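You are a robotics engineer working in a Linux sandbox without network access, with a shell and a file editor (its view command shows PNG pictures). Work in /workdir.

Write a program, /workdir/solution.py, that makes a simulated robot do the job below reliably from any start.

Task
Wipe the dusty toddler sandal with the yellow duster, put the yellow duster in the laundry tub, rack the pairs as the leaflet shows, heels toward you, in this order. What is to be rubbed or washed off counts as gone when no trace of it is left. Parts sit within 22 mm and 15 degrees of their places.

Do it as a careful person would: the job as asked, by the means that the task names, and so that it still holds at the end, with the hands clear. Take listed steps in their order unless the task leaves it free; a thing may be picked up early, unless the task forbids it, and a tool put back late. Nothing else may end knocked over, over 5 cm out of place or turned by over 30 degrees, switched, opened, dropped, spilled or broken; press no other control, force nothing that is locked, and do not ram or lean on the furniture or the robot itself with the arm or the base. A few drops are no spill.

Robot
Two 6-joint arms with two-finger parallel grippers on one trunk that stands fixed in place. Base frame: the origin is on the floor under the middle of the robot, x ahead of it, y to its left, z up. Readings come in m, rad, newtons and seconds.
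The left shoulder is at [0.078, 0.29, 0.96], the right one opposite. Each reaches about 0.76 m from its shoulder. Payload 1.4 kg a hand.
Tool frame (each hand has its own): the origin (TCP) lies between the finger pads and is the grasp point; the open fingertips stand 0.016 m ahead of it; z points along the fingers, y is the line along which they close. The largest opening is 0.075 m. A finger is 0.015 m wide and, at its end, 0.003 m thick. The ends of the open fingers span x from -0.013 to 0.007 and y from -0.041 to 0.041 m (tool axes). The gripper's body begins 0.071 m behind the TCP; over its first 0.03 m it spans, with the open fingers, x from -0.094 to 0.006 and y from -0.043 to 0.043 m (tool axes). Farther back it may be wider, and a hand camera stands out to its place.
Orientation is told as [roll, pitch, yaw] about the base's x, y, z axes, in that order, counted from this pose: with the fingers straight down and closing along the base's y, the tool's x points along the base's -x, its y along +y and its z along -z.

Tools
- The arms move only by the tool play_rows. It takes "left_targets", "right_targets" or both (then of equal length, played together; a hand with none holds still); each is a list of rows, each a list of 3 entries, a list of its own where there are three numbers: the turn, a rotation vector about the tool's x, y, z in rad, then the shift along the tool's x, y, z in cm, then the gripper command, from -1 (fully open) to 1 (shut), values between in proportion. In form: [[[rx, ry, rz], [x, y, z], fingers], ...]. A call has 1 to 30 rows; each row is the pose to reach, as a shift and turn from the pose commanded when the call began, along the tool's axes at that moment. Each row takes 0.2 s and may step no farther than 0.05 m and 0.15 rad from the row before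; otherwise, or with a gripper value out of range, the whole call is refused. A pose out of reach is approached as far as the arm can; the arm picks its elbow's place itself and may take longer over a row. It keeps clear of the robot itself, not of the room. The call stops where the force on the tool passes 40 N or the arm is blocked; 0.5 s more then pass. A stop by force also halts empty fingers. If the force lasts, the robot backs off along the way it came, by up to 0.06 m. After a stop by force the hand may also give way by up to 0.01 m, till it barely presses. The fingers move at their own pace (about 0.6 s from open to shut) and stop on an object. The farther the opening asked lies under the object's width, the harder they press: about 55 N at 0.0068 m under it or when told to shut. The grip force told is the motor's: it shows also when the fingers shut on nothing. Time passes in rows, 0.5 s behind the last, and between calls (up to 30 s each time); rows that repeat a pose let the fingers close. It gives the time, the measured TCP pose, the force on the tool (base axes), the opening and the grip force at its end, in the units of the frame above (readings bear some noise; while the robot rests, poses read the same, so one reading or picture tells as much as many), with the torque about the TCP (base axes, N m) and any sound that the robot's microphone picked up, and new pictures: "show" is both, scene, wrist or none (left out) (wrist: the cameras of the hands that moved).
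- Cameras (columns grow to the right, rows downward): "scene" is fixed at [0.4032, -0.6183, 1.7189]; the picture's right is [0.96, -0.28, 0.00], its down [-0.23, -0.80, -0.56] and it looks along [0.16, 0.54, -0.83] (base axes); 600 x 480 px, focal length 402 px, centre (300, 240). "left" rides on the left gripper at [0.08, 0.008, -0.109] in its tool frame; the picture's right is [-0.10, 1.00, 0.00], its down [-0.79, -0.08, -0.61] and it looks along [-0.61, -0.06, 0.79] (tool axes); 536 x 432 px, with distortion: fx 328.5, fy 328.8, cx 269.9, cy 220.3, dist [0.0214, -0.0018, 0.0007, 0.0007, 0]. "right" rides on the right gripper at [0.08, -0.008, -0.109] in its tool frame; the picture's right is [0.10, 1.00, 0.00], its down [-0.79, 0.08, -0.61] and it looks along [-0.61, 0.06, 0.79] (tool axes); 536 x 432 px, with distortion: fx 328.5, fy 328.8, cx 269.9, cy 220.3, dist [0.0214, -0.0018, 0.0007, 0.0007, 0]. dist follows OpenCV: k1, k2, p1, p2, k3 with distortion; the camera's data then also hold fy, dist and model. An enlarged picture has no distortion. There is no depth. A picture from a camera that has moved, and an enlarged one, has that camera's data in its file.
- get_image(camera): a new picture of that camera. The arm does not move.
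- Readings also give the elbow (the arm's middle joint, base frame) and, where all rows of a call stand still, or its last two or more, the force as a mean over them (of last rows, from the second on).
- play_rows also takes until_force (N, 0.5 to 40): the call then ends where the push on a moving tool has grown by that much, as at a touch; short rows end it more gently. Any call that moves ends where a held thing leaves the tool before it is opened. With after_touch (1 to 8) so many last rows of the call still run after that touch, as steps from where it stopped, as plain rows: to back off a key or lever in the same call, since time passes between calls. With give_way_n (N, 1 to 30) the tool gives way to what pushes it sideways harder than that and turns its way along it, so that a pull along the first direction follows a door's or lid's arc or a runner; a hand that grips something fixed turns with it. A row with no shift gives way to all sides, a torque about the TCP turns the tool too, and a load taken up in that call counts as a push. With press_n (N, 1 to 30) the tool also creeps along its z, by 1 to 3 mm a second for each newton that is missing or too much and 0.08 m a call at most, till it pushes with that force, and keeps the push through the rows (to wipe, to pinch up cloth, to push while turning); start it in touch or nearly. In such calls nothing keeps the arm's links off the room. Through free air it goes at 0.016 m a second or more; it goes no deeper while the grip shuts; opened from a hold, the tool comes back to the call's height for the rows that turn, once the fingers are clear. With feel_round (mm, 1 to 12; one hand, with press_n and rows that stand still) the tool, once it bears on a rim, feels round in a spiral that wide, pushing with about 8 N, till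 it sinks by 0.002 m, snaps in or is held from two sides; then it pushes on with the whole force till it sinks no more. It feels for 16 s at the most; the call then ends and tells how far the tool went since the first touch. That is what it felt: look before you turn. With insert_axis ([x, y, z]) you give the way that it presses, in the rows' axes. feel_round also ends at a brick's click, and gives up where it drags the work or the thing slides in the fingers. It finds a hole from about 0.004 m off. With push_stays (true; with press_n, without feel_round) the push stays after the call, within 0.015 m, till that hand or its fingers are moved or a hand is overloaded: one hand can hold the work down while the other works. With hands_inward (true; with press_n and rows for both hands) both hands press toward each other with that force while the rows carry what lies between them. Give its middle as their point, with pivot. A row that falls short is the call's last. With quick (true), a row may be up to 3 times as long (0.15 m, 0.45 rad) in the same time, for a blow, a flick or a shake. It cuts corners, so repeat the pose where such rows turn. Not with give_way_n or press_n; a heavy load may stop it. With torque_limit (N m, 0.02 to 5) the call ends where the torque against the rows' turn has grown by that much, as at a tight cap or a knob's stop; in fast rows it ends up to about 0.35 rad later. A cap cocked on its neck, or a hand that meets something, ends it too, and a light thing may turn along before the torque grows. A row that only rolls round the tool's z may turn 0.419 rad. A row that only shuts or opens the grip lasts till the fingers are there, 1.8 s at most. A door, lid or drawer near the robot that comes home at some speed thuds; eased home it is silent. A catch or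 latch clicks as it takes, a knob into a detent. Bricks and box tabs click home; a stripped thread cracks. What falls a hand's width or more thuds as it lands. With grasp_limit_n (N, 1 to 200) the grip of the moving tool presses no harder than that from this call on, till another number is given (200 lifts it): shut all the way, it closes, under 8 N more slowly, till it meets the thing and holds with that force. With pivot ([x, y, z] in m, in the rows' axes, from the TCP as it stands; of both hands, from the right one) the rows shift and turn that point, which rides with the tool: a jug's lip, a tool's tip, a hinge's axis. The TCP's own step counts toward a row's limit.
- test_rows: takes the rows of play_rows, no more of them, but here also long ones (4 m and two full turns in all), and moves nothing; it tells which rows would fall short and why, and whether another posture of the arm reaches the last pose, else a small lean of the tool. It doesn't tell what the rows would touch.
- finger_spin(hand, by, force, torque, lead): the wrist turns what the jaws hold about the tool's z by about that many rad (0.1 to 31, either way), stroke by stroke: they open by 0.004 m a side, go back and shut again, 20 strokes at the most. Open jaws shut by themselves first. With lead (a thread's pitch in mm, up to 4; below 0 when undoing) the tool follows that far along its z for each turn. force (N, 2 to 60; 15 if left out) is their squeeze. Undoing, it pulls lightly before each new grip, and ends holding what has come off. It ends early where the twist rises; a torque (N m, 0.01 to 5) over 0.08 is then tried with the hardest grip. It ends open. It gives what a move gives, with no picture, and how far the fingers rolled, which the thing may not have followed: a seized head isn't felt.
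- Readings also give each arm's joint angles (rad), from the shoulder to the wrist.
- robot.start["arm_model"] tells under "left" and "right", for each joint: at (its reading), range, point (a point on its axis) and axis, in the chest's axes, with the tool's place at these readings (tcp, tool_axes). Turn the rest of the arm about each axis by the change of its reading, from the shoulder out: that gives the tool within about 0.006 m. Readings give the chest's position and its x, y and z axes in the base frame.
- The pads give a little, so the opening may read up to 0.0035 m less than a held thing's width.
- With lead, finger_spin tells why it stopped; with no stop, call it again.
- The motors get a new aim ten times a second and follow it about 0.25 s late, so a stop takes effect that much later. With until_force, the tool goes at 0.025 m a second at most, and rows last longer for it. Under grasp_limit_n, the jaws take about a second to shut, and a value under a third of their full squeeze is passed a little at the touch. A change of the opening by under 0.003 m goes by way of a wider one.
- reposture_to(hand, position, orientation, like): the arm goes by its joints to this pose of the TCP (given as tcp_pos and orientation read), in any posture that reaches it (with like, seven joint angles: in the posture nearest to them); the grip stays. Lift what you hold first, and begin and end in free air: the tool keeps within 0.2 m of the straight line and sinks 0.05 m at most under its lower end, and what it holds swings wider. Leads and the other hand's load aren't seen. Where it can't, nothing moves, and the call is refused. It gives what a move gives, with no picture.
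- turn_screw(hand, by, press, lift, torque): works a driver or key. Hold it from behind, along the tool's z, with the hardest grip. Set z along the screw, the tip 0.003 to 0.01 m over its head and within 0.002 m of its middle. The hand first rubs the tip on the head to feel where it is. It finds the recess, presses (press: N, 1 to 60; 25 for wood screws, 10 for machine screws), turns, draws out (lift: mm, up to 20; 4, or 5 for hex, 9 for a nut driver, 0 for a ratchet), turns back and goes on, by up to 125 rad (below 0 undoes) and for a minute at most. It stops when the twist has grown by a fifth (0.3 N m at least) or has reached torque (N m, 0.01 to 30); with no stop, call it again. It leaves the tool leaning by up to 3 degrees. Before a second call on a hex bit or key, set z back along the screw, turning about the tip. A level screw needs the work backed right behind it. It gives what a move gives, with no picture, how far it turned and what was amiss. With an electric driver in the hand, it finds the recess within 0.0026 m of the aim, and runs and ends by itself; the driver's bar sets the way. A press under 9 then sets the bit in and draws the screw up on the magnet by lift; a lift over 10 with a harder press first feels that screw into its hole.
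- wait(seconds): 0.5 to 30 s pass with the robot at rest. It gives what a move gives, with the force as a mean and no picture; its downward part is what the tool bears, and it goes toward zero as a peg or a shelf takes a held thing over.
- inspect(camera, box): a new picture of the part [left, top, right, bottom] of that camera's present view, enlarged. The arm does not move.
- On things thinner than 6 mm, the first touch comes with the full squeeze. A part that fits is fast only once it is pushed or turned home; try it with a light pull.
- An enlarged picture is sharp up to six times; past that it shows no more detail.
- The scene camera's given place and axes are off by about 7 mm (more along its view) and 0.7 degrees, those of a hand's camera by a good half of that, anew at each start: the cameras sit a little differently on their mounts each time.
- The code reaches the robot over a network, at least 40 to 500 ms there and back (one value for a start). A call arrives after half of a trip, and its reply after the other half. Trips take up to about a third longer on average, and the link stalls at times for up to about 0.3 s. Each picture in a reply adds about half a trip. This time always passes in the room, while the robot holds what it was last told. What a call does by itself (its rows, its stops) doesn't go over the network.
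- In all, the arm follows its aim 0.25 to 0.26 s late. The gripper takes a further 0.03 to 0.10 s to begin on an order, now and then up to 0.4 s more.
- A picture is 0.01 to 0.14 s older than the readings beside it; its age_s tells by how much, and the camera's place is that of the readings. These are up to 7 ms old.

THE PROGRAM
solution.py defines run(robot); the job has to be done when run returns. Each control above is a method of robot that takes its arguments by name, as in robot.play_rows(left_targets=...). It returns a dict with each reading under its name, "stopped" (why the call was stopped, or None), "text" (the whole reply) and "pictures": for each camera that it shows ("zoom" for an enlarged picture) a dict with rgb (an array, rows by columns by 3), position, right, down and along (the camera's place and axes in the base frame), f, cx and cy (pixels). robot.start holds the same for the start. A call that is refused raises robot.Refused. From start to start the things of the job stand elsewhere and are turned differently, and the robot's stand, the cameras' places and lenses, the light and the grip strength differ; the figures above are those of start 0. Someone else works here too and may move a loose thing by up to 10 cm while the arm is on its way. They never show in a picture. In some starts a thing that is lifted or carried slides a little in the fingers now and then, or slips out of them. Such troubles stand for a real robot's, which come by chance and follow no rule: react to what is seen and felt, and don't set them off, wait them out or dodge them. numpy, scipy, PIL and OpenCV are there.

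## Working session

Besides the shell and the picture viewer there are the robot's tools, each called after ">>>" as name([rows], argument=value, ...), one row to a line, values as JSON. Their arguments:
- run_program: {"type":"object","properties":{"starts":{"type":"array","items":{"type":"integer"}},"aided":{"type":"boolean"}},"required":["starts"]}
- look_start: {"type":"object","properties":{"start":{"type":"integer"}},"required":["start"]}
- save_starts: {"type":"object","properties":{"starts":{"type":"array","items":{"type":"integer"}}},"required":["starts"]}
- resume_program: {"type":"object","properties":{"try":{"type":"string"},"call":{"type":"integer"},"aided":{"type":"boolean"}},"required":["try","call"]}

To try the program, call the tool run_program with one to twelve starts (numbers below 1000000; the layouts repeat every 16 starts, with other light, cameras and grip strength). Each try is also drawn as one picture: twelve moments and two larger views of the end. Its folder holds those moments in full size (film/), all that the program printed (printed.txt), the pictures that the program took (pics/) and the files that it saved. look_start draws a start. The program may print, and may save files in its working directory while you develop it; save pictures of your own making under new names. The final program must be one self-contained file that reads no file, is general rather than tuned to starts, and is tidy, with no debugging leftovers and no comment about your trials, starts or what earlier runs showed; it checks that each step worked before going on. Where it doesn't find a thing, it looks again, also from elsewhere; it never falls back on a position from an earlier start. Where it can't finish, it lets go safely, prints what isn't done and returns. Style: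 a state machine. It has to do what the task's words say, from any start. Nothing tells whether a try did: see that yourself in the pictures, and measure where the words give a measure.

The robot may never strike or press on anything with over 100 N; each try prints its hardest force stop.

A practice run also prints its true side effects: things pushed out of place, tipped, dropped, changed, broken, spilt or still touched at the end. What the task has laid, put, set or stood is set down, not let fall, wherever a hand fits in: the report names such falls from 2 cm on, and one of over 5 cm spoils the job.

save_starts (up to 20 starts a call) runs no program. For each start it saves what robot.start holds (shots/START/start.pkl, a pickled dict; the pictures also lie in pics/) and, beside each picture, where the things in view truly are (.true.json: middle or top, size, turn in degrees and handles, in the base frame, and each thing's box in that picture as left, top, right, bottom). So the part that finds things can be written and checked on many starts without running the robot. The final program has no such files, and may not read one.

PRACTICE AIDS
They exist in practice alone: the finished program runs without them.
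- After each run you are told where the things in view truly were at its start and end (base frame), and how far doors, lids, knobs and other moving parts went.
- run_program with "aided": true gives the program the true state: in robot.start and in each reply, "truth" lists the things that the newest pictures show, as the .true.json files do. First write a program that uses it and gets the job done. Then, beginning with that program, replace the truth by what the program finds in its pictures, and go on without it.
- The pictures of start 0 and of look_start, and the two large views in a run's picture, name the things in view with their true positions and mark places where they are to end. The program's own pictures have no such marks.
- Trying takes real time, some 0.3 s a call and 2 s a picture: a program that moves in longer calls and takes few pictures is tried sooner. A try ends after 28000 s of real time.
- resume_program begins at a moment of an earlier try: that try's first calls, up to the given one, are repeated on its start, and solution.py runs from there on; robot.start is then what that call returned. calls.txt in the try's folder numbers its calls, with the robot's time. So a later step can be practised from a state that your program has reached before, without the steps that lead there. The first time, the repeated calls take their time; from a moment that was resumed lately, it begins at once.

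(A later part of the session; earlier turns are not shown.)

View /workdir/dev/a.png

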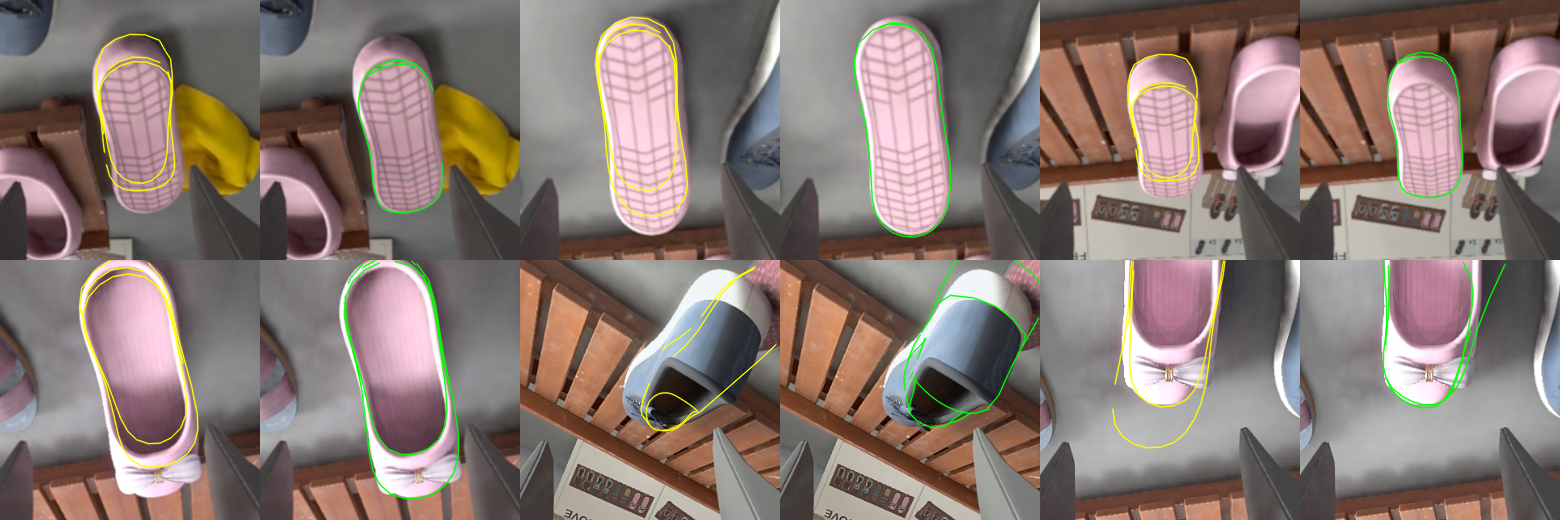

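```bash
cd /workdir; ls; ls dev src; wc -l src/*.py
```

```text
__pycache__
dev
pics
runs
shots
solution.py
src
start0
dev:
a.png
b.png
build.sh
colours.pkl
colours.py
data.py
dbg.py
e1.py
e2.py
e3.py
e4.py
e5.py
e6.py
e7.py
e8.py
ed.py
env.py
feet0.py
final.py
fit.pkl
fit3.pkl
fit3.py
fit3_data.pkl
fit3_data.py
fitshape.py
fitshape2.py
handerr.pkl
hdr.py
joint0.pkl
joint1.pkl
kin.py
lib0.py
m0.png
m12.png
m6.png
montage.py
more_cases.py
mounts.pkl
mslip-on.png
mtrainer.png
places.py
replay.py
s1.pkl
s2.pkl
s3.pkl
s4.pkl
shifts.pkl
show.py
slides.py
src_022
src_026
t_cast.py
t_cast2.py
t_cover.py
t_dust.py
t_e8.py
t_e8b.py
t_fallen.py
t_fallen2.py
t_fallen3.py
t_fallen4.py
t_fallen_data.py
t_joint.py
t_joint2.py
t_joint3.py
t_joint4.py
t_lead.py
t_lead2.py
t_lead3.py
t_mem.py
t_multi.py
t_plan.py
t_rack.py
t_rack_sum.py
t_rest.py
t_seq.py
t_sights.py
t_slips.py
t_survey.py
t_truecam.py
truecam.pkl
util.py
v.py
wipes.py
x_drop.py
x_dusteronly.py
x_feet.py
x_percept.py
x_skipduster.py

src:
00_head.py
05_things.py
10_geometry.py
20_shapes.py
30_vision.py
40_scene.py
50_arm.py
60_plan.py
70_skills.py
80_job.py
   21 src/00_head.py
   61 src/05_things.py
  142 src/10_geometry.py
  142 src/20_shapes.py
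  272 src/30_vision.py
  376 src/40_scene.py
  180 src/50_arm.py
  212 src/60_plan.py
  223 src/70_skills.py
  296 src/80_job.py
 1925 total
```

```bash
cd /workdir; cat src/00_head.py src/05_things.py src/10_geometry.py src/20_shapes.py
```

```text
import copy
from collections import namedtuple
from contextlib import suppress
from enum import Enum, auto
from functools import cached_property

import cv2
import numpy as np
from scipy import ndimage
from scipy.interpolate import CubicSpline, make_interp_spline
from scipy.linalg import block_diag
from scipy.spatial import KDTree
from scipy.spatial.transform import Rotation

UP = np.array([0.0, 0.0, 1.0])
FINGERS_DOWN = np.diag([-1.0, 1.0, -1.0])
SIDES = {"left": 1.0, "right": -1.0}
FULL_OPENING = 0.075
deg = np.radians


# ---------------------------------------------------------------- the things of the job

TABLE = 0.74
RACK_TOP = 0.04
SLAT_PITCH = 0.285 / 8

# A kind of shoe: curves round it from the sole up (see ring), the colours below, between and within them,
# its straps (see arch), its most telling colour, and how high above the sole the fingers take it.
Kind = namedtuple("Kind", "rings bands straps colour grip_height")
KINDS = {
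    "clog": Kind(
        [(-67, 70, 22, 22, 26, 24, 0, 0, 0, 0, 4),
         (-71, 71, 24, 25, 28, 26, 11, 12, 12, 13, 15),
         (-70, 66, 23, 24, 27, 26, 21, 20, 22, 27, 31),
         (-71, 46, 21, 23, 25, 24, 25, 25, 27, 37, 43),
         (-68, 24, 21, 23, 22, 20, 25, 26, 25, 33, 49)],
        ["pink", "pink", "pink", "pink", "pink", "lining"], [], "pink", 0.025),
    "sandal": Kind(
        [(-69, 69, 22, 21, 26, 25, 0, 0, 0, 0, 3),
         (-73, 72, 22, 22, 28, 24, 5, 6, 6, 6, 8),
         (-72, 72, 23, 23, 27, 26, 14, 15, 12, 10, 15),
         (-72, 70, 22, 22, 25, 23, 17, 17, 14, 12, 15)],
        ["tan", "tan", "tan", "footbed", "footbed"],
        [((6, 25, 12, 47), (25, 29, 12, 44)), ((33, 28, 13, 37), (50, 26, 13, 33))], "pink", 0.016),
    "trainer": Kind(
        [(-71, 67, 23, 20, 24, 20, 1, 0, 0, 1, 8),
         (-74, 73, 24, 22, 25, 23, 9, 8, 7, 9, 12),
         (-71, 72, 22, 19, 24, 23, 25, 22, 16, 11, 15),
         (-71, 65, 21, 19, 22, 20, 38, 36, 32, 26, 27),
         (-68, 27, 20, 18, 18, 12, 57, 50, 48, 46, 45),
         (-66, -9, 18, 19, 18, 15, 65, 58, 54, 56, 60),
         (-61, -12, 14, 17, 14, 12, 70, 60, 55, 58, 65)],
        ["white", "white", "white", "blue", "blue", "blue", "blue", "black"], [], "blue", 0.04),
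    "slip-on": Kind(
        [(-70, 68, 22, 19, 24, 20, 1, 0, 0, 1, 7),
         (-73, 72, 22, 20, 24, 22, 14, 18, 13, 11, 13),
         (-70, 66, 21, 19, 21, 20, 30, 28, 25, 22, 23),
         (-69, 34, 18, 18, 17, 13, 46, 43, 38, 34, 36),
         (-67, 9, 16, 18, 15, 12, 52, 46, 43, 41, 41),
         (-63, 7, 15, 16, 13, 11, 54, 46, 44, 41, 41)],
        ["white", "black", "red", "red", "red", "red", "black"], [], "red", 0.03),
}

# The leaflet's steps in their order: kind, foot (1 left, -1 right), place to the left of the rack's middle.
LEAFLET = [("clog", 1, 0.255), ("clog", -1, 0.185), ("sandal", 1, 0.108), ("sandal", -1, 0.038),
           ("trainer", 1, -0.038), ("trainer", -1, -0.108), ("slip-on", 1, -0.185), ("slip-on", -1, -0.255)]

# Colours in logarithmic red-green and blue-green contrast and brightness:
# hue (degrees), saturation, its spread, spread across the hue, brightness, its spread.
COLOURS = {
    "pink": (22, 0.26, 0.09, 0.04, 5.0, 0.5), "lining": (24, 0.32, 0.11, 0.03, 5.0, 0.45),
    "red": (12, 0.47, 0.11, 0.04, 4.3, 0.7), "blue": (121, 0.20, 0.07, 0.03, 4.1, 0.7),
    "footbed": (130, 0.13, 0.06, 0.025, 5.0, 0.4), "white": (-20, 0.03, 0.05, 0.035, 4.9, 0.6),
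    "black": (20, 0.03, 0.07, 0.04, 3.3, 0.6), "tan": (-60, 0.33, 0.12, 0.07, 4.3, 0.8),
    "wood": (-27, 0.44, 0.18, 0.05, 4.7, 0.45), "aqua": (154, 0.5, 0.2, 0.06, 4.6, 0.6),
    "yellow": (-82, 2.0, 0.6, 0.12, 4.3, 0.5), "dust": (-65, 0.15, 0.1, 0.025, 5.1, 0.35),
    "table": (0, 0.0, 0.025, 0.028, 4.8, 0.6),
}
HUES = {name: number for number, name in enumerate(COLOURS)}


# ---------------------------------------------------------------- geometry

def turn(vector):
    return Rotation.from_rotvec(vector).as_matrix()


def turn_vector(matrix):
    return Rotation.from_matrix(matrix).as_rotvec()


def about(axis, angle):
    """Rotation matrices about base axis 0, 1 or 2, for one angle or an array of them."""
    c, s = np.cos(angle), np.sin(angle)
    i, j = (axis + 1) % 3, (axis + 2) % 3
    m = np.zeros(np.shape(angle) + (3, 3))
    m[..., axis, axis] = 1
    m[..., i, i], m[..., j, j], m[..., j, i], m[..., i, j] = c, c, s, -s
    return m


def attitude(yaw, tilt, lean=0.0):
    """Tool axes: fingers down, leaned sideways, tilted forward, then turned to the yaw."""
    return about(2, yaw) @ about(1, -tilt) @ about(0, lean) @ FINGERS_DOWN


def wrap(angle):
    return (angle + np.pi) % (2 * np.pi) - np.pi


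def grid(*axes):
    """All combinations of the values along the axes, one to a row."""
    return np.stack(np.meshgrid(*axes, indexing="ij"), -1).reshape(-1, len(axes))


def span(half, step):
    n = int(round(half / step))
    return np.arange(-n, n + 1) * step


def level(position, heading):
    """The pose (x, y, z, heading, pitch, roll) of a thing that stands upright."""
    return np.r_[position, heading, 0.0, 0.0]


def askew(pose):
    return bool(pose[4:].any())


def axes_of(pose):
    return about(2, pose[..., 3]) @ about(1, pose[..., 4]) @ about(0, pose[..., 5])


def placed(points, pose):
    """Points of a thing's own frame, for the thing at one pose or at each of an array of them."""
    return points @ np.swapaxes(axes_of(pose), -1, -2) + pose[..., None, :3]


def spot(point, pose):
    return placed(np.array([point], float), pose)[..., 0, :]


def unplaced(points, pose):
    return (points - pose[:3]) @ axes_of(pose)


def clearance(eye, points, balls):
    """By how much the lines of sight to the points miss all of the balls (x, y, z, radius)."""
    rays = (points - eye) / np.linalg.norm(points - eye, axis=-1, keepdims=True)
    return (np.linalg.norm(np.cross(balls[:, None, :3] - eye, rays), axis=2) - balls[:, 3:]).min(0, initial=1.0)


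LEAST_BEND = 0.25


class Kinematics:
    """Closed-form model of one arm.

    A posture holds: azimuth, rise of the upper arm, elbow bend, wrist bend, wrist swing, roll.
    """

    def __init__(self, model, chest):
        used = [0, 1, 3, 4, 5, 6]
        points = np.array(model["point"])[used] + chest
        axes = np.array(model["axis"])[used]
        tcp, tool = np.array(model["tcp"]) + chest, np.array(model["tool_axes"]).T
        along = np.linalg.lstsq(np.stack([axes[4], -axes[5]], 1), points[5] - points[4], rcond=None)[0]
        wrist = points[4] + along[0] * axes[4]
        self.base = np.array([points[0, 0], points[0, 1], points[1, 2]])
        self.offset = np.linalg.norm(points[1] - self.base)
        self.links = [np.linalg.norm(b - a) for a, b in
                      ((points[1], points[2]), (points[2], points[3]), (points[3], wrist))]
        self.wrist = tool.T @ (wrist - tcp)
        room = np.array(model["range"])[used] - np.array(model["at"])[used, None]
        now = self.posture(tcp, tool)
        self.low, self.high = now + room[:, 0], now + room[:, 1]
        self.low[0], self.high[0] = -deg(100), deg(100)
        self.low[1], self.high[1] = now[1] - room[1, 1], now[1] - room[1, 0]
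        self.low[2] = LEAST_BEND
        for joint in (4, 5):
            self.high[joint] = (room[joint, 1] - room[joint, 0]) / 2
            self.low[joint] = -self.high[joint]

    def posture(self, position, axes):
        """The postures for tool poses; for those that are too far, with the elbow at its straightest."""
        upper, fore, hand = self.links
        wrist = position + axes @ self.wrist - self.base
        azimuth = np.arctan2(wrist[..., 1], wrist[..., 0])
        m = about(2, -azimuth) @ axes @ FINGERS_DOWN
        tilt = np.arctan2(-m[..., 0, 2], m[..., 2, 2])
        swing = -np.arcsin(np.clip(m[..., 1, 2], -1, 1))
        roll = np.arctan2(m[..., 1, 0], m[..., 1, 1])
        out = np.hypot(wrist[..., 0], wrist[..., 1]) - self.offset - hand * np.sin(tilt)
        high = wrist[..., 2] + hand * np.cos(tilt)
        reach = np.hypot(out, high)
        bend = np.arccos(np.clip((reach ** 2 - upper ** 2 - fore ** 2) / (2 * upper * fore), -1, np.cos(LEAST_BEND)))
        rise = np.arctan2(high, out) + np.arctan2(fore * np.sin(bend), upper + fore * np.cos(bend))
        return np.stack([azimuth, rise, bend, rise - bend - tilt + np.pi / 2, swing, roll], -1)

    def slack(self, posture):
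        """The least room (rad) that any joint has left; with none a pose is out of reach."""
        return np.minimum(posture - self.low, self.high - posture).min(-1)

    def limited(self, posture):
        return posture.clip(self.low + 0.02, self.high - 0.02)

    def chain(self, posture):
        """Shoulder, elbow, wrist joint, wrist centre and TCP of postures, and the tool's axes."""
        azimuth, rise, bend, wrist_bend, swing, roll = np.moveaxis(np.asarray(posture), -1, 0)
        out = about(2, azimuth)[..., 0]
        joints = [self.base + self.offset * out]
        for length, slope in zip(self.links, (rise, rise - bend, rise - bend - wrist_bend)):
            joints.append(joints[-1] + length * (np.cos(slope)[..., None] * out + np.sin(slope)[..., None] * UP))
        tilt = rise - bend - wrist_bend + np.pi / 2
        axes = about(2, azimuth) @ about(1, -tilt) @ about(0, swing) @ about(2, roll) @ FINGERS_DOWN
        joints.append(joints[-1] - axes @ self.wrist)
        return np.stack(joints, -2), axes

    def pose(self, posture):
        joints, axes = self.chain(posture)
        return joints[..., -1, :], axes


# ---------------------------------------------------------------- what the things look like

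def covered(view, points, triangles, gap=0.004):
    """Which points lie behind one of the triangles, as the camera sees them."""
    at, depth = view.project(points)
    corners, far = view.project(np.swapaxes(triangles, 0, 1))
    low, high, nearest = corners.min(0).T, corners.max(0).T, far.min(0)
    near = np.flatnonzero((high[0] > at[:, 0].min()) & (low[0] < at[:, 0].max()) & (high[1] > at[:, 1].min())
                          & (low[1] < at[:, 1].max()) & (nearest > 0.02))
    p, t = np.nonzero((at[:, :1] >= low[0, near]) & (at[:, :1] <= high[0, near]) & (at[:, 1:] >= low[1, near])
                      & (at[:, 1:] <= high[1, near]) & (nearest[near] < depth[:, None] - gap))
    arms = corners[:, near[t]] - at[p]
    b, c = arms[[1, 2, 0]], arms[[2, 0, 1]]
    share = b[..., 0] * c[..., 1] - b[..., 1] * c[..., 0]
    share /= share.sum(0) + 1e-9
    hit = (share.min(0) > -1e-4) & ((share * far[:, near[t]]).sum(0) < depth[p] - gap)
    return np.bincount(p[hit], minlength=len(points)) > 0


class Shape:
    """A surface of four-cornered faces. Each sheet is a grid of points with a colour for each band."""

    def __init__(self, sheets):
        points, faces, colours, count = [], [], [], 0
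        for sheet, bands in sheets:
            index = count + np.arange(sheet[..., 0].size).reshape(sheet.shape[:2])
            faces.append(np.stack([index[:-1, :-1], index[:-1, 1:], index[1:, 1:], index[1:, :-1]], -1).reshape(-1, 4))
            colours += [band for band in bands for _ in range(sheet.shape[1] - 1)]
            points.append(sheet.reshape(-1, 3))
            count += index.size
        self.points = np.vstack(points)
        self.radius = np.linalg.norm(self.points, axis=1).max()
        _, kept, same = np.unique(self.points.round(6) + 0.0, axis=0, return_index=True, return_inverse=True)
        self.faces = kept[same.ravel()][np.vstack(faces)]
        self.colours = np.array([HUES[colour] for colour in colours])
        corners = self.points[self.faces]
        self.middles = corners.mean(1)
        self.normals = np.cross(corners[:, 2] - corners[:, 0], corners[:, 3] - corners[:, 1]) / 2
        self.triangles = np.vstack([corners[:, :3], corners[:, [0, 2, 3]]])
        sides = {}
        for number, face in enumerate(self.faces):
            for pair in zip(face, np.roll(face, 1)):
                if pair[0] != pair[1]:
                    sides.setdefault(tuple(sorted(pair)), []).append(number)
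        self.edges = np.array(list(sides))
        self.sides = np.array([(f[0], f[-1]) for f in sides.values()])
        unit = self.normals / (np.linalg.norm(self.normals, axis=1, keepdims=True) + 1e-12)
        first, second = self.sides.T
        self.sharp = ((first == second) | (self.colours[first] != self.colours[second])
                      | ((unit[first] * unit[second]).sum(1) < 0.1)) & (self.colours[first] != HUES["table"])

    def marks(self, view, pose, others):
        """What shows of the shape at this pose: faces with their shares of the picture, and edges."""
        rays = unplaced(view.eye, pose) - self.middles
        facing = (rays * self.normals).sum(1) / np.linalg.norm(rays, axis=1) ** 3
        outline = facing[self.sides[:, 0]] * facing[self.sides[:, 1]] < 0
        edges = self.edges[self.sharp | outline]
        points = placed(np.vstack([self.middles, self.points[edges].mean(1)]), pose)
        free = view.shows(points)
        if not free.any():
            return np.zeros(0, int), np.zeros(0), edges[:0]
        shown = ~covered(view, points, placed(self.triangles, pose))
        free &= shown & ~covered(view, points, others)
        count = len(facing)
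        area = np.abs(facing) / (np.abs(facing) * shown[:count]).sum()
        return np.flatnonzero(free[:count]), area[free[:count]], edges[free[count:]]

    @cached_property
    def field(self):
        """Distances from the shape, taken as solid down to its base: a grid's corner, its step, the values."""
        low, high = self.points.min(0) - 0.06, self.points.max(0) + 0.06
        step = max(0.002, np.prod(high - low) ** (1 / 3) / 85)
        size = np.ceil((high - low) / step).astype(int)
        tops = np.full(size[:2], -1, np.float32)
        corners = self.points[self.faces]
        for face in corners[np.argsort(corners[..., 2].max(1))]:
            cv2.fillConvexPoly(tops, ((face - low) / step).round().astype(np.int32)[:, 1::-1].copy(), face[:, 2].max())
        heights = low[2] + np.arange(size[2]) * step
        outside = (heights > np.where(tops > 0, tops, -1)[..., None]) | (heights < -step / 2)
        return low, step, (ndimage.distance_transform_edt(outside) * step).astype(np.float32)

    def distance(self, points):
        low, step, values = self.field
        index = np.clip(((points - low) / step + 0.5).astype(int), 0, np.array(values.shape) - 1)
        return values[index[..., 0], index[..., 1], index[..., 2]]


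def ring(back, front, *sizes, count=28):
    """A closed curve round a shoe, from its ends, four half widths and five heights (mm, heel to toe)."""
    angle = np.linspace(0, 2 * np.pi, count + 1)
    along = (1 - np.cos(angle)) / 2
    stations = np.array([0.15, 0.4, 0.65, 0.85])
    width = CubicSpline(stations, sizes[:4] / (2 * np.sqrt(stations * (1 - stations))))(np.clip(along, 0.05, 0.95))
    height = CubicSpline(np.linspace(0, 1, 5), sizes[4:])(along)
    return np.stack([back + along * (front - back), -np.sin(angle) * width, height], -1) / 1000


def arch(along, half_width, foot, top):
    angle = np.linspace(0, np.pi, 11)
    return np.stack([np.full(11, along), half_width * np.cos(angle),
                     foot + (top - foot) * np.abs(np.sin(angle)) ** 0.8], -1) / 1000


def shoe_shape(kind, foot):
    """The surface of a shoe, toe along x. A left shoe (foot 1) curves to the right, its mate to the left."""
    rings = np.array([ring(*row) for row in kind.rings])
    sheets = [(np.concatenate([rings[:1] * [1, 0, 1], rings, rings[-1:] * [1, 0, 1]]), kind.bands)]
    sheets += [(np.array([arch(*back), arch(*front)]), ["pink"]) for back, front in kind.straps]
    curve = CubicSpline(np.linspace(-0.075, 0.075, 6), np.array([0.3, 0.2, 1.2, 1.1, -1.0, -2.1]) / 1000)
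    for sheet, _ in sheets:
        sheet[..., 1] += foot * curve(sheet[..., 0])
    return Shape(sheets)


def rack_shape():
    def band(profile, colour):
        return np.array([[(x, y, z) for x in np.linspace(-0.086, 0.075, 5)] for y, z in profile]), [colour]

    sheets = [band([(y - 0.0145, RACK_TOP), (y + 0.0145, RACK_TOP)], "wood") for y in span(0.285, SLAT_PITCH)]
    for end in (1, -1):
        sheets.append(band([(end * 0.2995, RACK_TOP), (end * 0.2995, 0.031)], "wood"))
        sheets.append(band([(end * 0.3, 0.0), (end * 0.33, 0.0)], "table"))
    rail = ((0.075, RACK_TOP), (0.075, 0.062), (0.086, 0.062), (0.086, RACK_TOP))
    return Shape(sheets + [(np.array([[(x, y, z) for y in span(0.3, 0.05)] for x, z in rail]), ["wood"] * 3)])


def tub_shape():
    angle = np.linspace(0, 2 * np.pi, 41)
    outline = np.stack([np.cos(angle), np.sin(angle), 0 * angle], -1)
    outline /= (outline ** 14).sum(1, keepdims=True) ** (1 / 14)
    levels = ((0.95, 0.0), (1.0, 0.044), (0.93, 0.004), (0.5, 0.004), (0.0, 0.004))
    return Shape([(np.array([outline * [0.097, 0.09, 0] * size + z * UP for size, z in levels]), ["aqua"] * 4)])


def block_shape(half_length, half_width, height, colour):
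    """A rounded block, for things that only have to be kept clear of."""
    angle = np.linspace(0, 2 * np.pi, 25)
    outline = np.stack([np.cos(angle), np.sin(angle), 0 * angle], -1)
    outline *= [half_length, half_width, 0] / (outline ** 4).sum(1, keepdims=True) ** 0.25
    return Shape([(np.array([outline, outline + height * UP, 0 * outline + height * UP]), [colour] * 2)])
```

```bash
cd /workdir; cat src/30_vision.py
```

```text
# ---------------------------------------------------------------- reading pictures

NOTHING = np.zeros((0, 3, 3))


def colour_cast(tones):
    """The tint that grey things have in a picture: the middle of the commonest of its weak colours."""
    tints = tones[(tones[:, 2] > 3.5) & (tones[:, 2] < 5.5), :2]
    casts = grid(span(0.2, 0.02), span(0.2, 0.02))
    votes = np.exp(-((tints[::10, None] - casts) ** 2).sum(2) / 0.002 - (casts ** 2).sum(1) / 0.03).sum(0)
    greys = tints[np.abs(tints - casts[votes.argmax()]).max(1) < 0.13]
    return np.median(greys, 0) if len(greys) > 200 else 0.0


class View:
    """A picture and the camera that took it."""

    def __init__(self, picture):
        rgb, self.f = np.ascontiguousarray(picture["rgb"]), float(picture["f"])
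        self.centre = np.array([picture["cx"], picture["cy"]], float)
        self.eye = np.array(picture["position"], float)
        self.axes = Rotation.from_matrix(np.stack([picture[k] for k in ("right", "down", "along")], 1)).as_matrix()
        self.size = np.array(rgb.shape[1::-1])
        if picture.get("dist") is not None:
            lens = np.array([[self.f, 0, self.centre[0]], [0, picture["fy"], self.centre[1]], [0, 0, 1]])
            rgb = cv2.undistort(rgb, lens, np.array(picture["dist"]))
        self.rgb, self.slopes = rgb, {}
        red, green, blue = np.moveaxis(np.log(cv2.GaussianBlur(rgb.astype(np.float32), (0, 0), 0.7) + 12), -1, 0)
        self.tones = np.stack([red - green, blue - green, (red + green + blue) / 3], -1)
        self.tones[..., :2] -= colour_cast(self.tones[::4, ::4].reshape(-1, 3))
        self.likeness = self.colour_likeness()
        self.yellow = ndimage.binary_opening((self.likeness[HUES["yellow"]] > 0.5) & (self.tones[..., 1] < -0.7))
        self.hidden = cv2.dilate(self.yellow.astype(np.uint8), np.ones((5, 5)))
        self.pivot = self.eye

    def project(self, points):
        local = (points - self.eye) @ self.axes
        depth = np.maximum(local[..., 2], 0.01)
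        return self.centre + self.f * local[..., :2] / depth[..., None], depth

    def shows(self, points):
        at = self.project(points)[0].round().astype(int)
        inside = np.clip(at, 8, self.size - 9)
        return (at == inside).all(-1) & (self.hidden[inside[..., 1], inside[..., 0]] == 0)

    def onto(self, pixels, height):
        """Where the rays through these pixels meet a level plane."""
        rays = np.concatenate([(pixels - self.centre) / self.f, np.ones_like(pixels[..., :1])], -1) @ self.axes.T
        return self.eye + rays * ((height - self.eye[2]) / np.minimum(rays[..., 2], -1e-3))[..., None]

    def scale(self, point):
        return self.f / self.project(point)[1]

    def swayed(self, sway):
        """The same picture from a camera shifted by sway[:3] and turned by sway[3:] about the pivot."""
        other, tip = copy.copy(self), turn(sway[3:])
        other.eye, other.axes = self.pivot + sway[:3] + tip @ (self.eye - self.pivot), tip @ self.axes
        return other

    def unswayed(self, points, sways):
        """Where the points would have to be to look as they do from each of the swayed cameras."""
        return self.pivot + (points - self.pivot - sways[:, None, :3]) @ turn(sways[:, 3:])

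    def hide(self, triangles=NOTHING, balls=()):
        """Leave out of all matching what lies behind these triangles and balls (x, y, z, radius)."""
        for corners in self.project(triangles)[0].round().astype(np.int32):
            cv2.fillConvexPoly(self.hidden, corners, 1)
        for ball in balls:
            at = self.project(ball[:3])[0].clip(-1e6, 1e6).round().astype(int)
            cv2.circle(self.hidden, at.tolist(), int(ball[3] * self.scale(ball[:3])), 1, -1)

    def colour_likeness(self):
        """For each pixel and colour, how much it speaks for (up to 1) or against (down to -1) that colour."""
        red, blue, light = np.moveaxis(self.tones, -1, 0).copy()
        odds = []
        for hue, saturation, spread, across, brightness, bright_spread in COLOURS.values():
            c, s = float(np.cos(deg(hue))), float(np.sin(deg(hue)))
            off = 1 + (((c * red + s * blue - saturation) / spread) ** 2 + ((c * blue - s * red) / across) ** 2
                       + ((light - brightness) / bright_spread) ** 2) / 6
            odds.append(0.01 + 1 / (spread * across * bright_spread * np.sqrt(off) * (off * off) ** 2))
        odds = np.array(odds)
        usual = (odds[HUES["table"]] + odds.mean(0)) / 2
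        odds[HUES["footbed"]] += odds[HUES["dust"]]
        glare = self.rgb.min(2) > 240
        return np.clip(np.log(odds / usual) / 2.5, -1, 1) * (1 - 0.8 * glare.astype(np.float32))

    def colour(self, points, colours):
        """The likeness of the pixels at these points to the colours with these numbers."""
        at = self.project(points)[0].round().astype(int)
        inside = np.clip(at, 0, self.size - 1)
        return self.likeness[colours, inside[..., 1], inside[..., 0]] * (at == inside).all(-1)

    def edge(self, at, normals, blur):
        """How clearly (0 to 1) an edge with this normal runs through each pixel position."""
        level = max(0, int(round(2 * np.log2(blur / 0.7))))
        if level not in self.slopes:
            blur = 0.7 * 2 ** (level / 2)
            tones = cv2.GaussianBlur(self.tones * np.float32([2.2, 2.2, 1.7]), (0, 0), blur * 0.8) * (blur / 8)
            dx, dy = cv2.Sobel(tones, -1, 1, 0), cv2.Sobel(tones, -1, 0, 1)
            self.slopes[level] = np.stack([(dx * dx).sum(2), (dx * dy).sum(2), (dy * dy).sum(2)], -1)
        xx, xy, yy = np.moveaxis(cv2.remap(self.slopes[level], at.astype(np.float32), None, cv2.INTER_LINEAR), -1, 0)
        across = xx * normals[:, 0] ** 2 + 2 * xy * normals[:, 0] * normals[:, 1] + yy * normals[:, 1] ** 2
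        clear = np.maximum(np.sqrt(np.abs(across)) - np.sqrt(np.abs(xx + yy - across)), 0)
        return clear / (clear + 0.06)


# How well colours and edges agree, the share of the thing that shows, and the length of its edges in the picture.
Fit = namedtuple("Fit", "pose colour edges share length", defaults=[None, 0.0, 0.0, 0.0, 0.0])


def merit(fit):
    return fit.colour + 2 * fit.edges


class Pattern:
    """What a shape at a pose shows in a view, behind the triangles of other things."""

    def __init__(self, view, shape, pose, others=NOTHING):
        faces, self.areas, edges = shape.marks(view, pose, others)
        self.middles, self.colours = shape.middles[faces], shape.colours[faces]
        ends = view.project(placed(shape.points, pose))[0][edges]
        run = ends[:, 1] - ends[:, 0]
        self.lengths = np.linalg.norm(run, axis=1) + 1e-6
        self.normals = run[:, ::-1] * [-1, 1] / self.lengths[:, None]
        self.points = shape.points[edges].mean(1)
        self.usable = len(edges) > 10 and self.areas.sum() > 0.1
        self.scale = np.median(view.scale(placed(self.points, pose))) if self.usable else 0.0

    def match(self, view, put, blur):
        """How well colours and edges (blurred by so many metres) agree with the picture, where `put` takes them."""
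        colour = view.colour(put(self.middles), self.colours) @ self.areas
        edges = view.edge(view.project(put(self.points))[0], self.normals, blur * self.scale) @ self.lengths
        return colour, edges / self.lengths.sum()

    def rate(self, view, pose):
        if not self.usable:
            return Fit(pose)
        colour, edges = self.match(view, lambda points: placed(points, pose[None]), 0.0007)
        return Fit(pose, colour[0] / self.areas.sum(), edges[0], self.areas.sum(), self.lengths.sum())

    def pulls(self, view, at, reach):
        """For each piece of edge, the way (mm) to the nearest clear edge in the picture, and its weight."""
        per_mm, steps = self.scale / 1000, span(reach, reach / 12)
        clear = view.edge(at + (steps * per_mm)[:, None, None] * self.normals, self.normals, 0.25 * reach * per_mm)
        best = (clear * np.exp(-1.4 * (steps / reach) ** 2)[:, None]).argmax(0)
        trust = clear[best, np.arange(len(best))] ** 2 / (1 + (3 * steps[best] / reach) ** 2)
        return steps[best], np.minimum(self.lengths / per_mm, 12) / 15 * trust


def patterns(view, shapes, poses, others=NOTHING):
    solids = [placed(shape.triangles, pose) for shape, pose in zip(shapes, poses)]
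    return [Pattern(view, shape, pose, np.vstack([others] + solids[:i] + solids[i + 1:]))
            for i, (shape, pose) in enumerate(zip(shapes, poses))]


def near_colour(view, colour, places, radius):
    """Those of a grid of places (rows, columns, xyz) that have a patch of the colour within the radius."""
    patch = ndimage.uniform_filter(view.colour(places + 0.03 * UP, HUES[colour]), 3) > 0.35
    step = np.linalg.norm(places[1, 0, :2] - places[0, 0, :2])
    return places[(ndimage.distance_transform_edt(~patch) * step <= radius) & view.shows(places) & patch.any()]


def upright(headings):
    """The turns (heading, pitch, roll) of a thing that stands level with these headings, given in degrees."""
    return deg(grid(headings, [0], [0]))


def search(view, shape, places, turns, others=NOTHING, count=6, apart=0.025):
    """The best rough matches of a shape that rests on one of the places in one of the turns, no two of them alike."""
    found = [np.zeros((0, 7))]
    tiles = np.floor(places[:, :2] / 0.09)
    for angles in turns:
        lift = -placed(shape.points, np.r_[0, 0, 0, angles])[:, 2].min() * UP
        for tile in np.unique(tiles, axis=0):
            part = places[(tiles == tile).all(1)] + lift
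            middle = np.r_[part.mean(0), angles]
            pattern = Pattern(view, shape, middle, others)
            if pattern.usable:
                colour, edges = pattern.match(view, lambda points: placed(points, middle) + (part - middle[:3])[:, None], 0.0035)
                found.append(np.c_[part, np.tile(angles, (len(part), 1)), colour + 2 * edges])
    found, best = np.vstack(found), []
    while len(best) < count and len(found):
        best.append(found[found[:, 6].argmax(), :6])
        found = found[(np.linalg.norm(found[:, :3] - best[-1][:3], axis=1) > apart)
                      | (np.cos(found[:, 3:6] - best[-1][3:]).min(1) < 0.7)]
    return best


def adjust(view, shapes, poses, gives, spread, sway=np.zeros(6), others=NOTHING, reaches=(7, 5, 4, 3, 2, 1.5)):
    """Pull the edges of shapes onto those of the picture, looking so many mm far in turn.

    Each shape's outline may shift by about its entry in `gives`; a level one stays level and at its height.
    The camera may sway with the covariance `spread`. Gives the sway, the covariance that is left to it, and the fits.
    """
    spreads = [np.diag(np.repeat([give, give / shape.radius], 3)) ** 2 for shape, give in zip(shapes, gives)]
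    normal = stiffness = np.linalg.inv(block_diag(spread, *spreads))
    state = np.r_[sway, np.zeros(6 * len(shapes))]
    for number, reach in enumerate((*reaches, None)):
        camera, now = view.swayed(state[:6]), np.reshape(poses, (-1, 6)) + state[6:].reshape(-1, 6)
        if number % 3 == 0 or reach is None:
            seen = patterns(camera, shapes, now, others)
        if reach is None:
            return state[:6], np.linalg.inv(normal)[:6, :6], [pattern.rate(camera, pose) for pattern, pose in zip(seen, now)]
        normal, pull = stiffness.copy(), -stiffness @ state
        cameras = [view.swayed(state[:6] + 1e-4 * unit) for unit in np.eye(6)]
        for i, pattern in enumerate(seen):
            if pattern.usable:
                free = np.arange(6) if askew(poses[i]) else np.array([0, 1, 3])
                points = placed(pattern.points, now[i])
                at = camera.project(points)[0]
                moved = [other.project(points)[0] for other in cameras]
                moved += list(camera.project(placed(pattern.points, now[i] + 1e-4 * np.eye(6)[free]))[0])
                slopes = ((np.array(moved) - at) * pattern.normals).sum(2) * 1e7 / pattern.scale
                ways, weights = pattern.pulls(camera, at, reach)
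                index = np.r_[0:6, 6 + 6 * i + free]
                normal[np.ix_(index, index)] += (slopes * weights) @ slopes.T
                pull[index] += (slopes * weights) @ ways
        state += np.linalg.solve(normal, pull)


def refine(view, shape, pose, others=NOTHING, give=0.03):
    """The fit of one shape near a pose, in the picture of a camera whose place is taken as given."""
    return adjust(view, [shape], [pose], [give], 1e-12 * np.eye(6), others=others)[2][0]


def rough_sways(view, shapes, poses, spread):
    """Some guesses at how far a camera is swayed from its given place, going by things at known poses."""
    random, root = np.random.default_rng(0), np.linalg.cholesky(spread)
    seen = [(pattern, pose) for pattern, pose in zip(patterns(view, shapes, poses), poses) if pattern.usable]
    for width in (0.8, 1.3, 2.0):
        draws = np.vstack([np.zeros(6), width * random.normal(size=(1500, 6))])
        for blur, scatter in ((0.006, 0.3), (0.004, 0.15), (0.003, 0.07), (0.002, 0.0)):
            scores, sways = -0.01 * (draws ** 2).sum(1), draws @ root.T
            for pattern, pose in seen:
                colour, edges = pattern.match(view, lambda points: view.unswayed(placed(points, pose), sways), blur)
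                scores += (colour / pattern.areas.sum() + 2 * edges) * min(1, pattern.lengths.sum() / 500)
            best = draws[np.argsort(-scores)[:15]]
            draws = np.vstack([best, np.repeat(best, 30, 0) + width * scatter * random.normal(size=(450, 6))])
        yield root @ best[0]


def best_sway(view, shapes, poses, gives, spread):
    """How far a camera is swayed from its given place, going by things at known poses; see adjust."""
    def score(result):
        sway, _, fits = result
        return sum(merit(fit) * min(1, fit.length / 500) for fit in fits) - 0.01 * sway @ np.linalg.solve(spread, sway)

    return max((adjust(view, shapes, poses, gives, spread, sway) for sway in rough_sways(view, shapes, poses, spread)), key=score)[0]


def finger_cover(position, axes, width):
    """Triangles that stand for what the gripper hides from its own camera."""
    finger = np.array([(0.005, 0.002, 0.019), (-0.005, -0.001, 0.018), (-0.085, 0.0, -0.062), (0.007, 0.034, -0.062)])
    both = [(finger + [0, width / 2, 0]) * [1, side, 1] for side in (1, -1)]
    body = np.array([(0.007, 0.08, -0.06), (0.007, -0.08, -0.06), (-0.09, -0.08, -0.06), (-0.09, 0.08, -0.06)])
    return position + np.array([quad[corners] for quad in both + [body] for corners in ([0, 1, 2], [0, 2, 3])]) @ axes.T


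def mount_error(view, position, axes, width):
    """How far (tool axes) a hand's camera sits from its given place, going by the fingers' edges in its picture."""
    lines = np.array([[(-45.5, 1.5, -29), (-5.5, 0, 16.5)], [(4.5, 3, 16.5), (6.5, 7, -14)], [(6.5, 7, -14), (6.5, 23, -51)]])
    lines = lines[[0, 0, 1, 2]] / 1000 + [0, width / 2, 0]
    lines = np.vstack([lines, lines * [1, -1, 1]])
    along = np.linspace(0.08, 0.92, 8)[:, None, None]
    points = position + (lines[:, 0] + along * (lines[:, 1] - lines[:, 0])).reshape(-1, 3) @ axes.T
    run = np.tile(np.diff(view.project(position + lines @ axes.T)[0], axis=1)[:, 0], (8, 1))
    normals = run[:, ::-1] * [-1, 1] / np.linalg.norm(run, axis=1, keepdims=True)
    errors = grid(span(0.008, 0.001), span(0.009, 0.0005), span(0.006, 0.001))
    clear = view.edge(view.project(points - (errors @ axes.T)[:, None])[0], normals, 1.4).mean(1)
    return errors[(clear - 1000 * (errors ** 2).sum(1)).argmax()]
```

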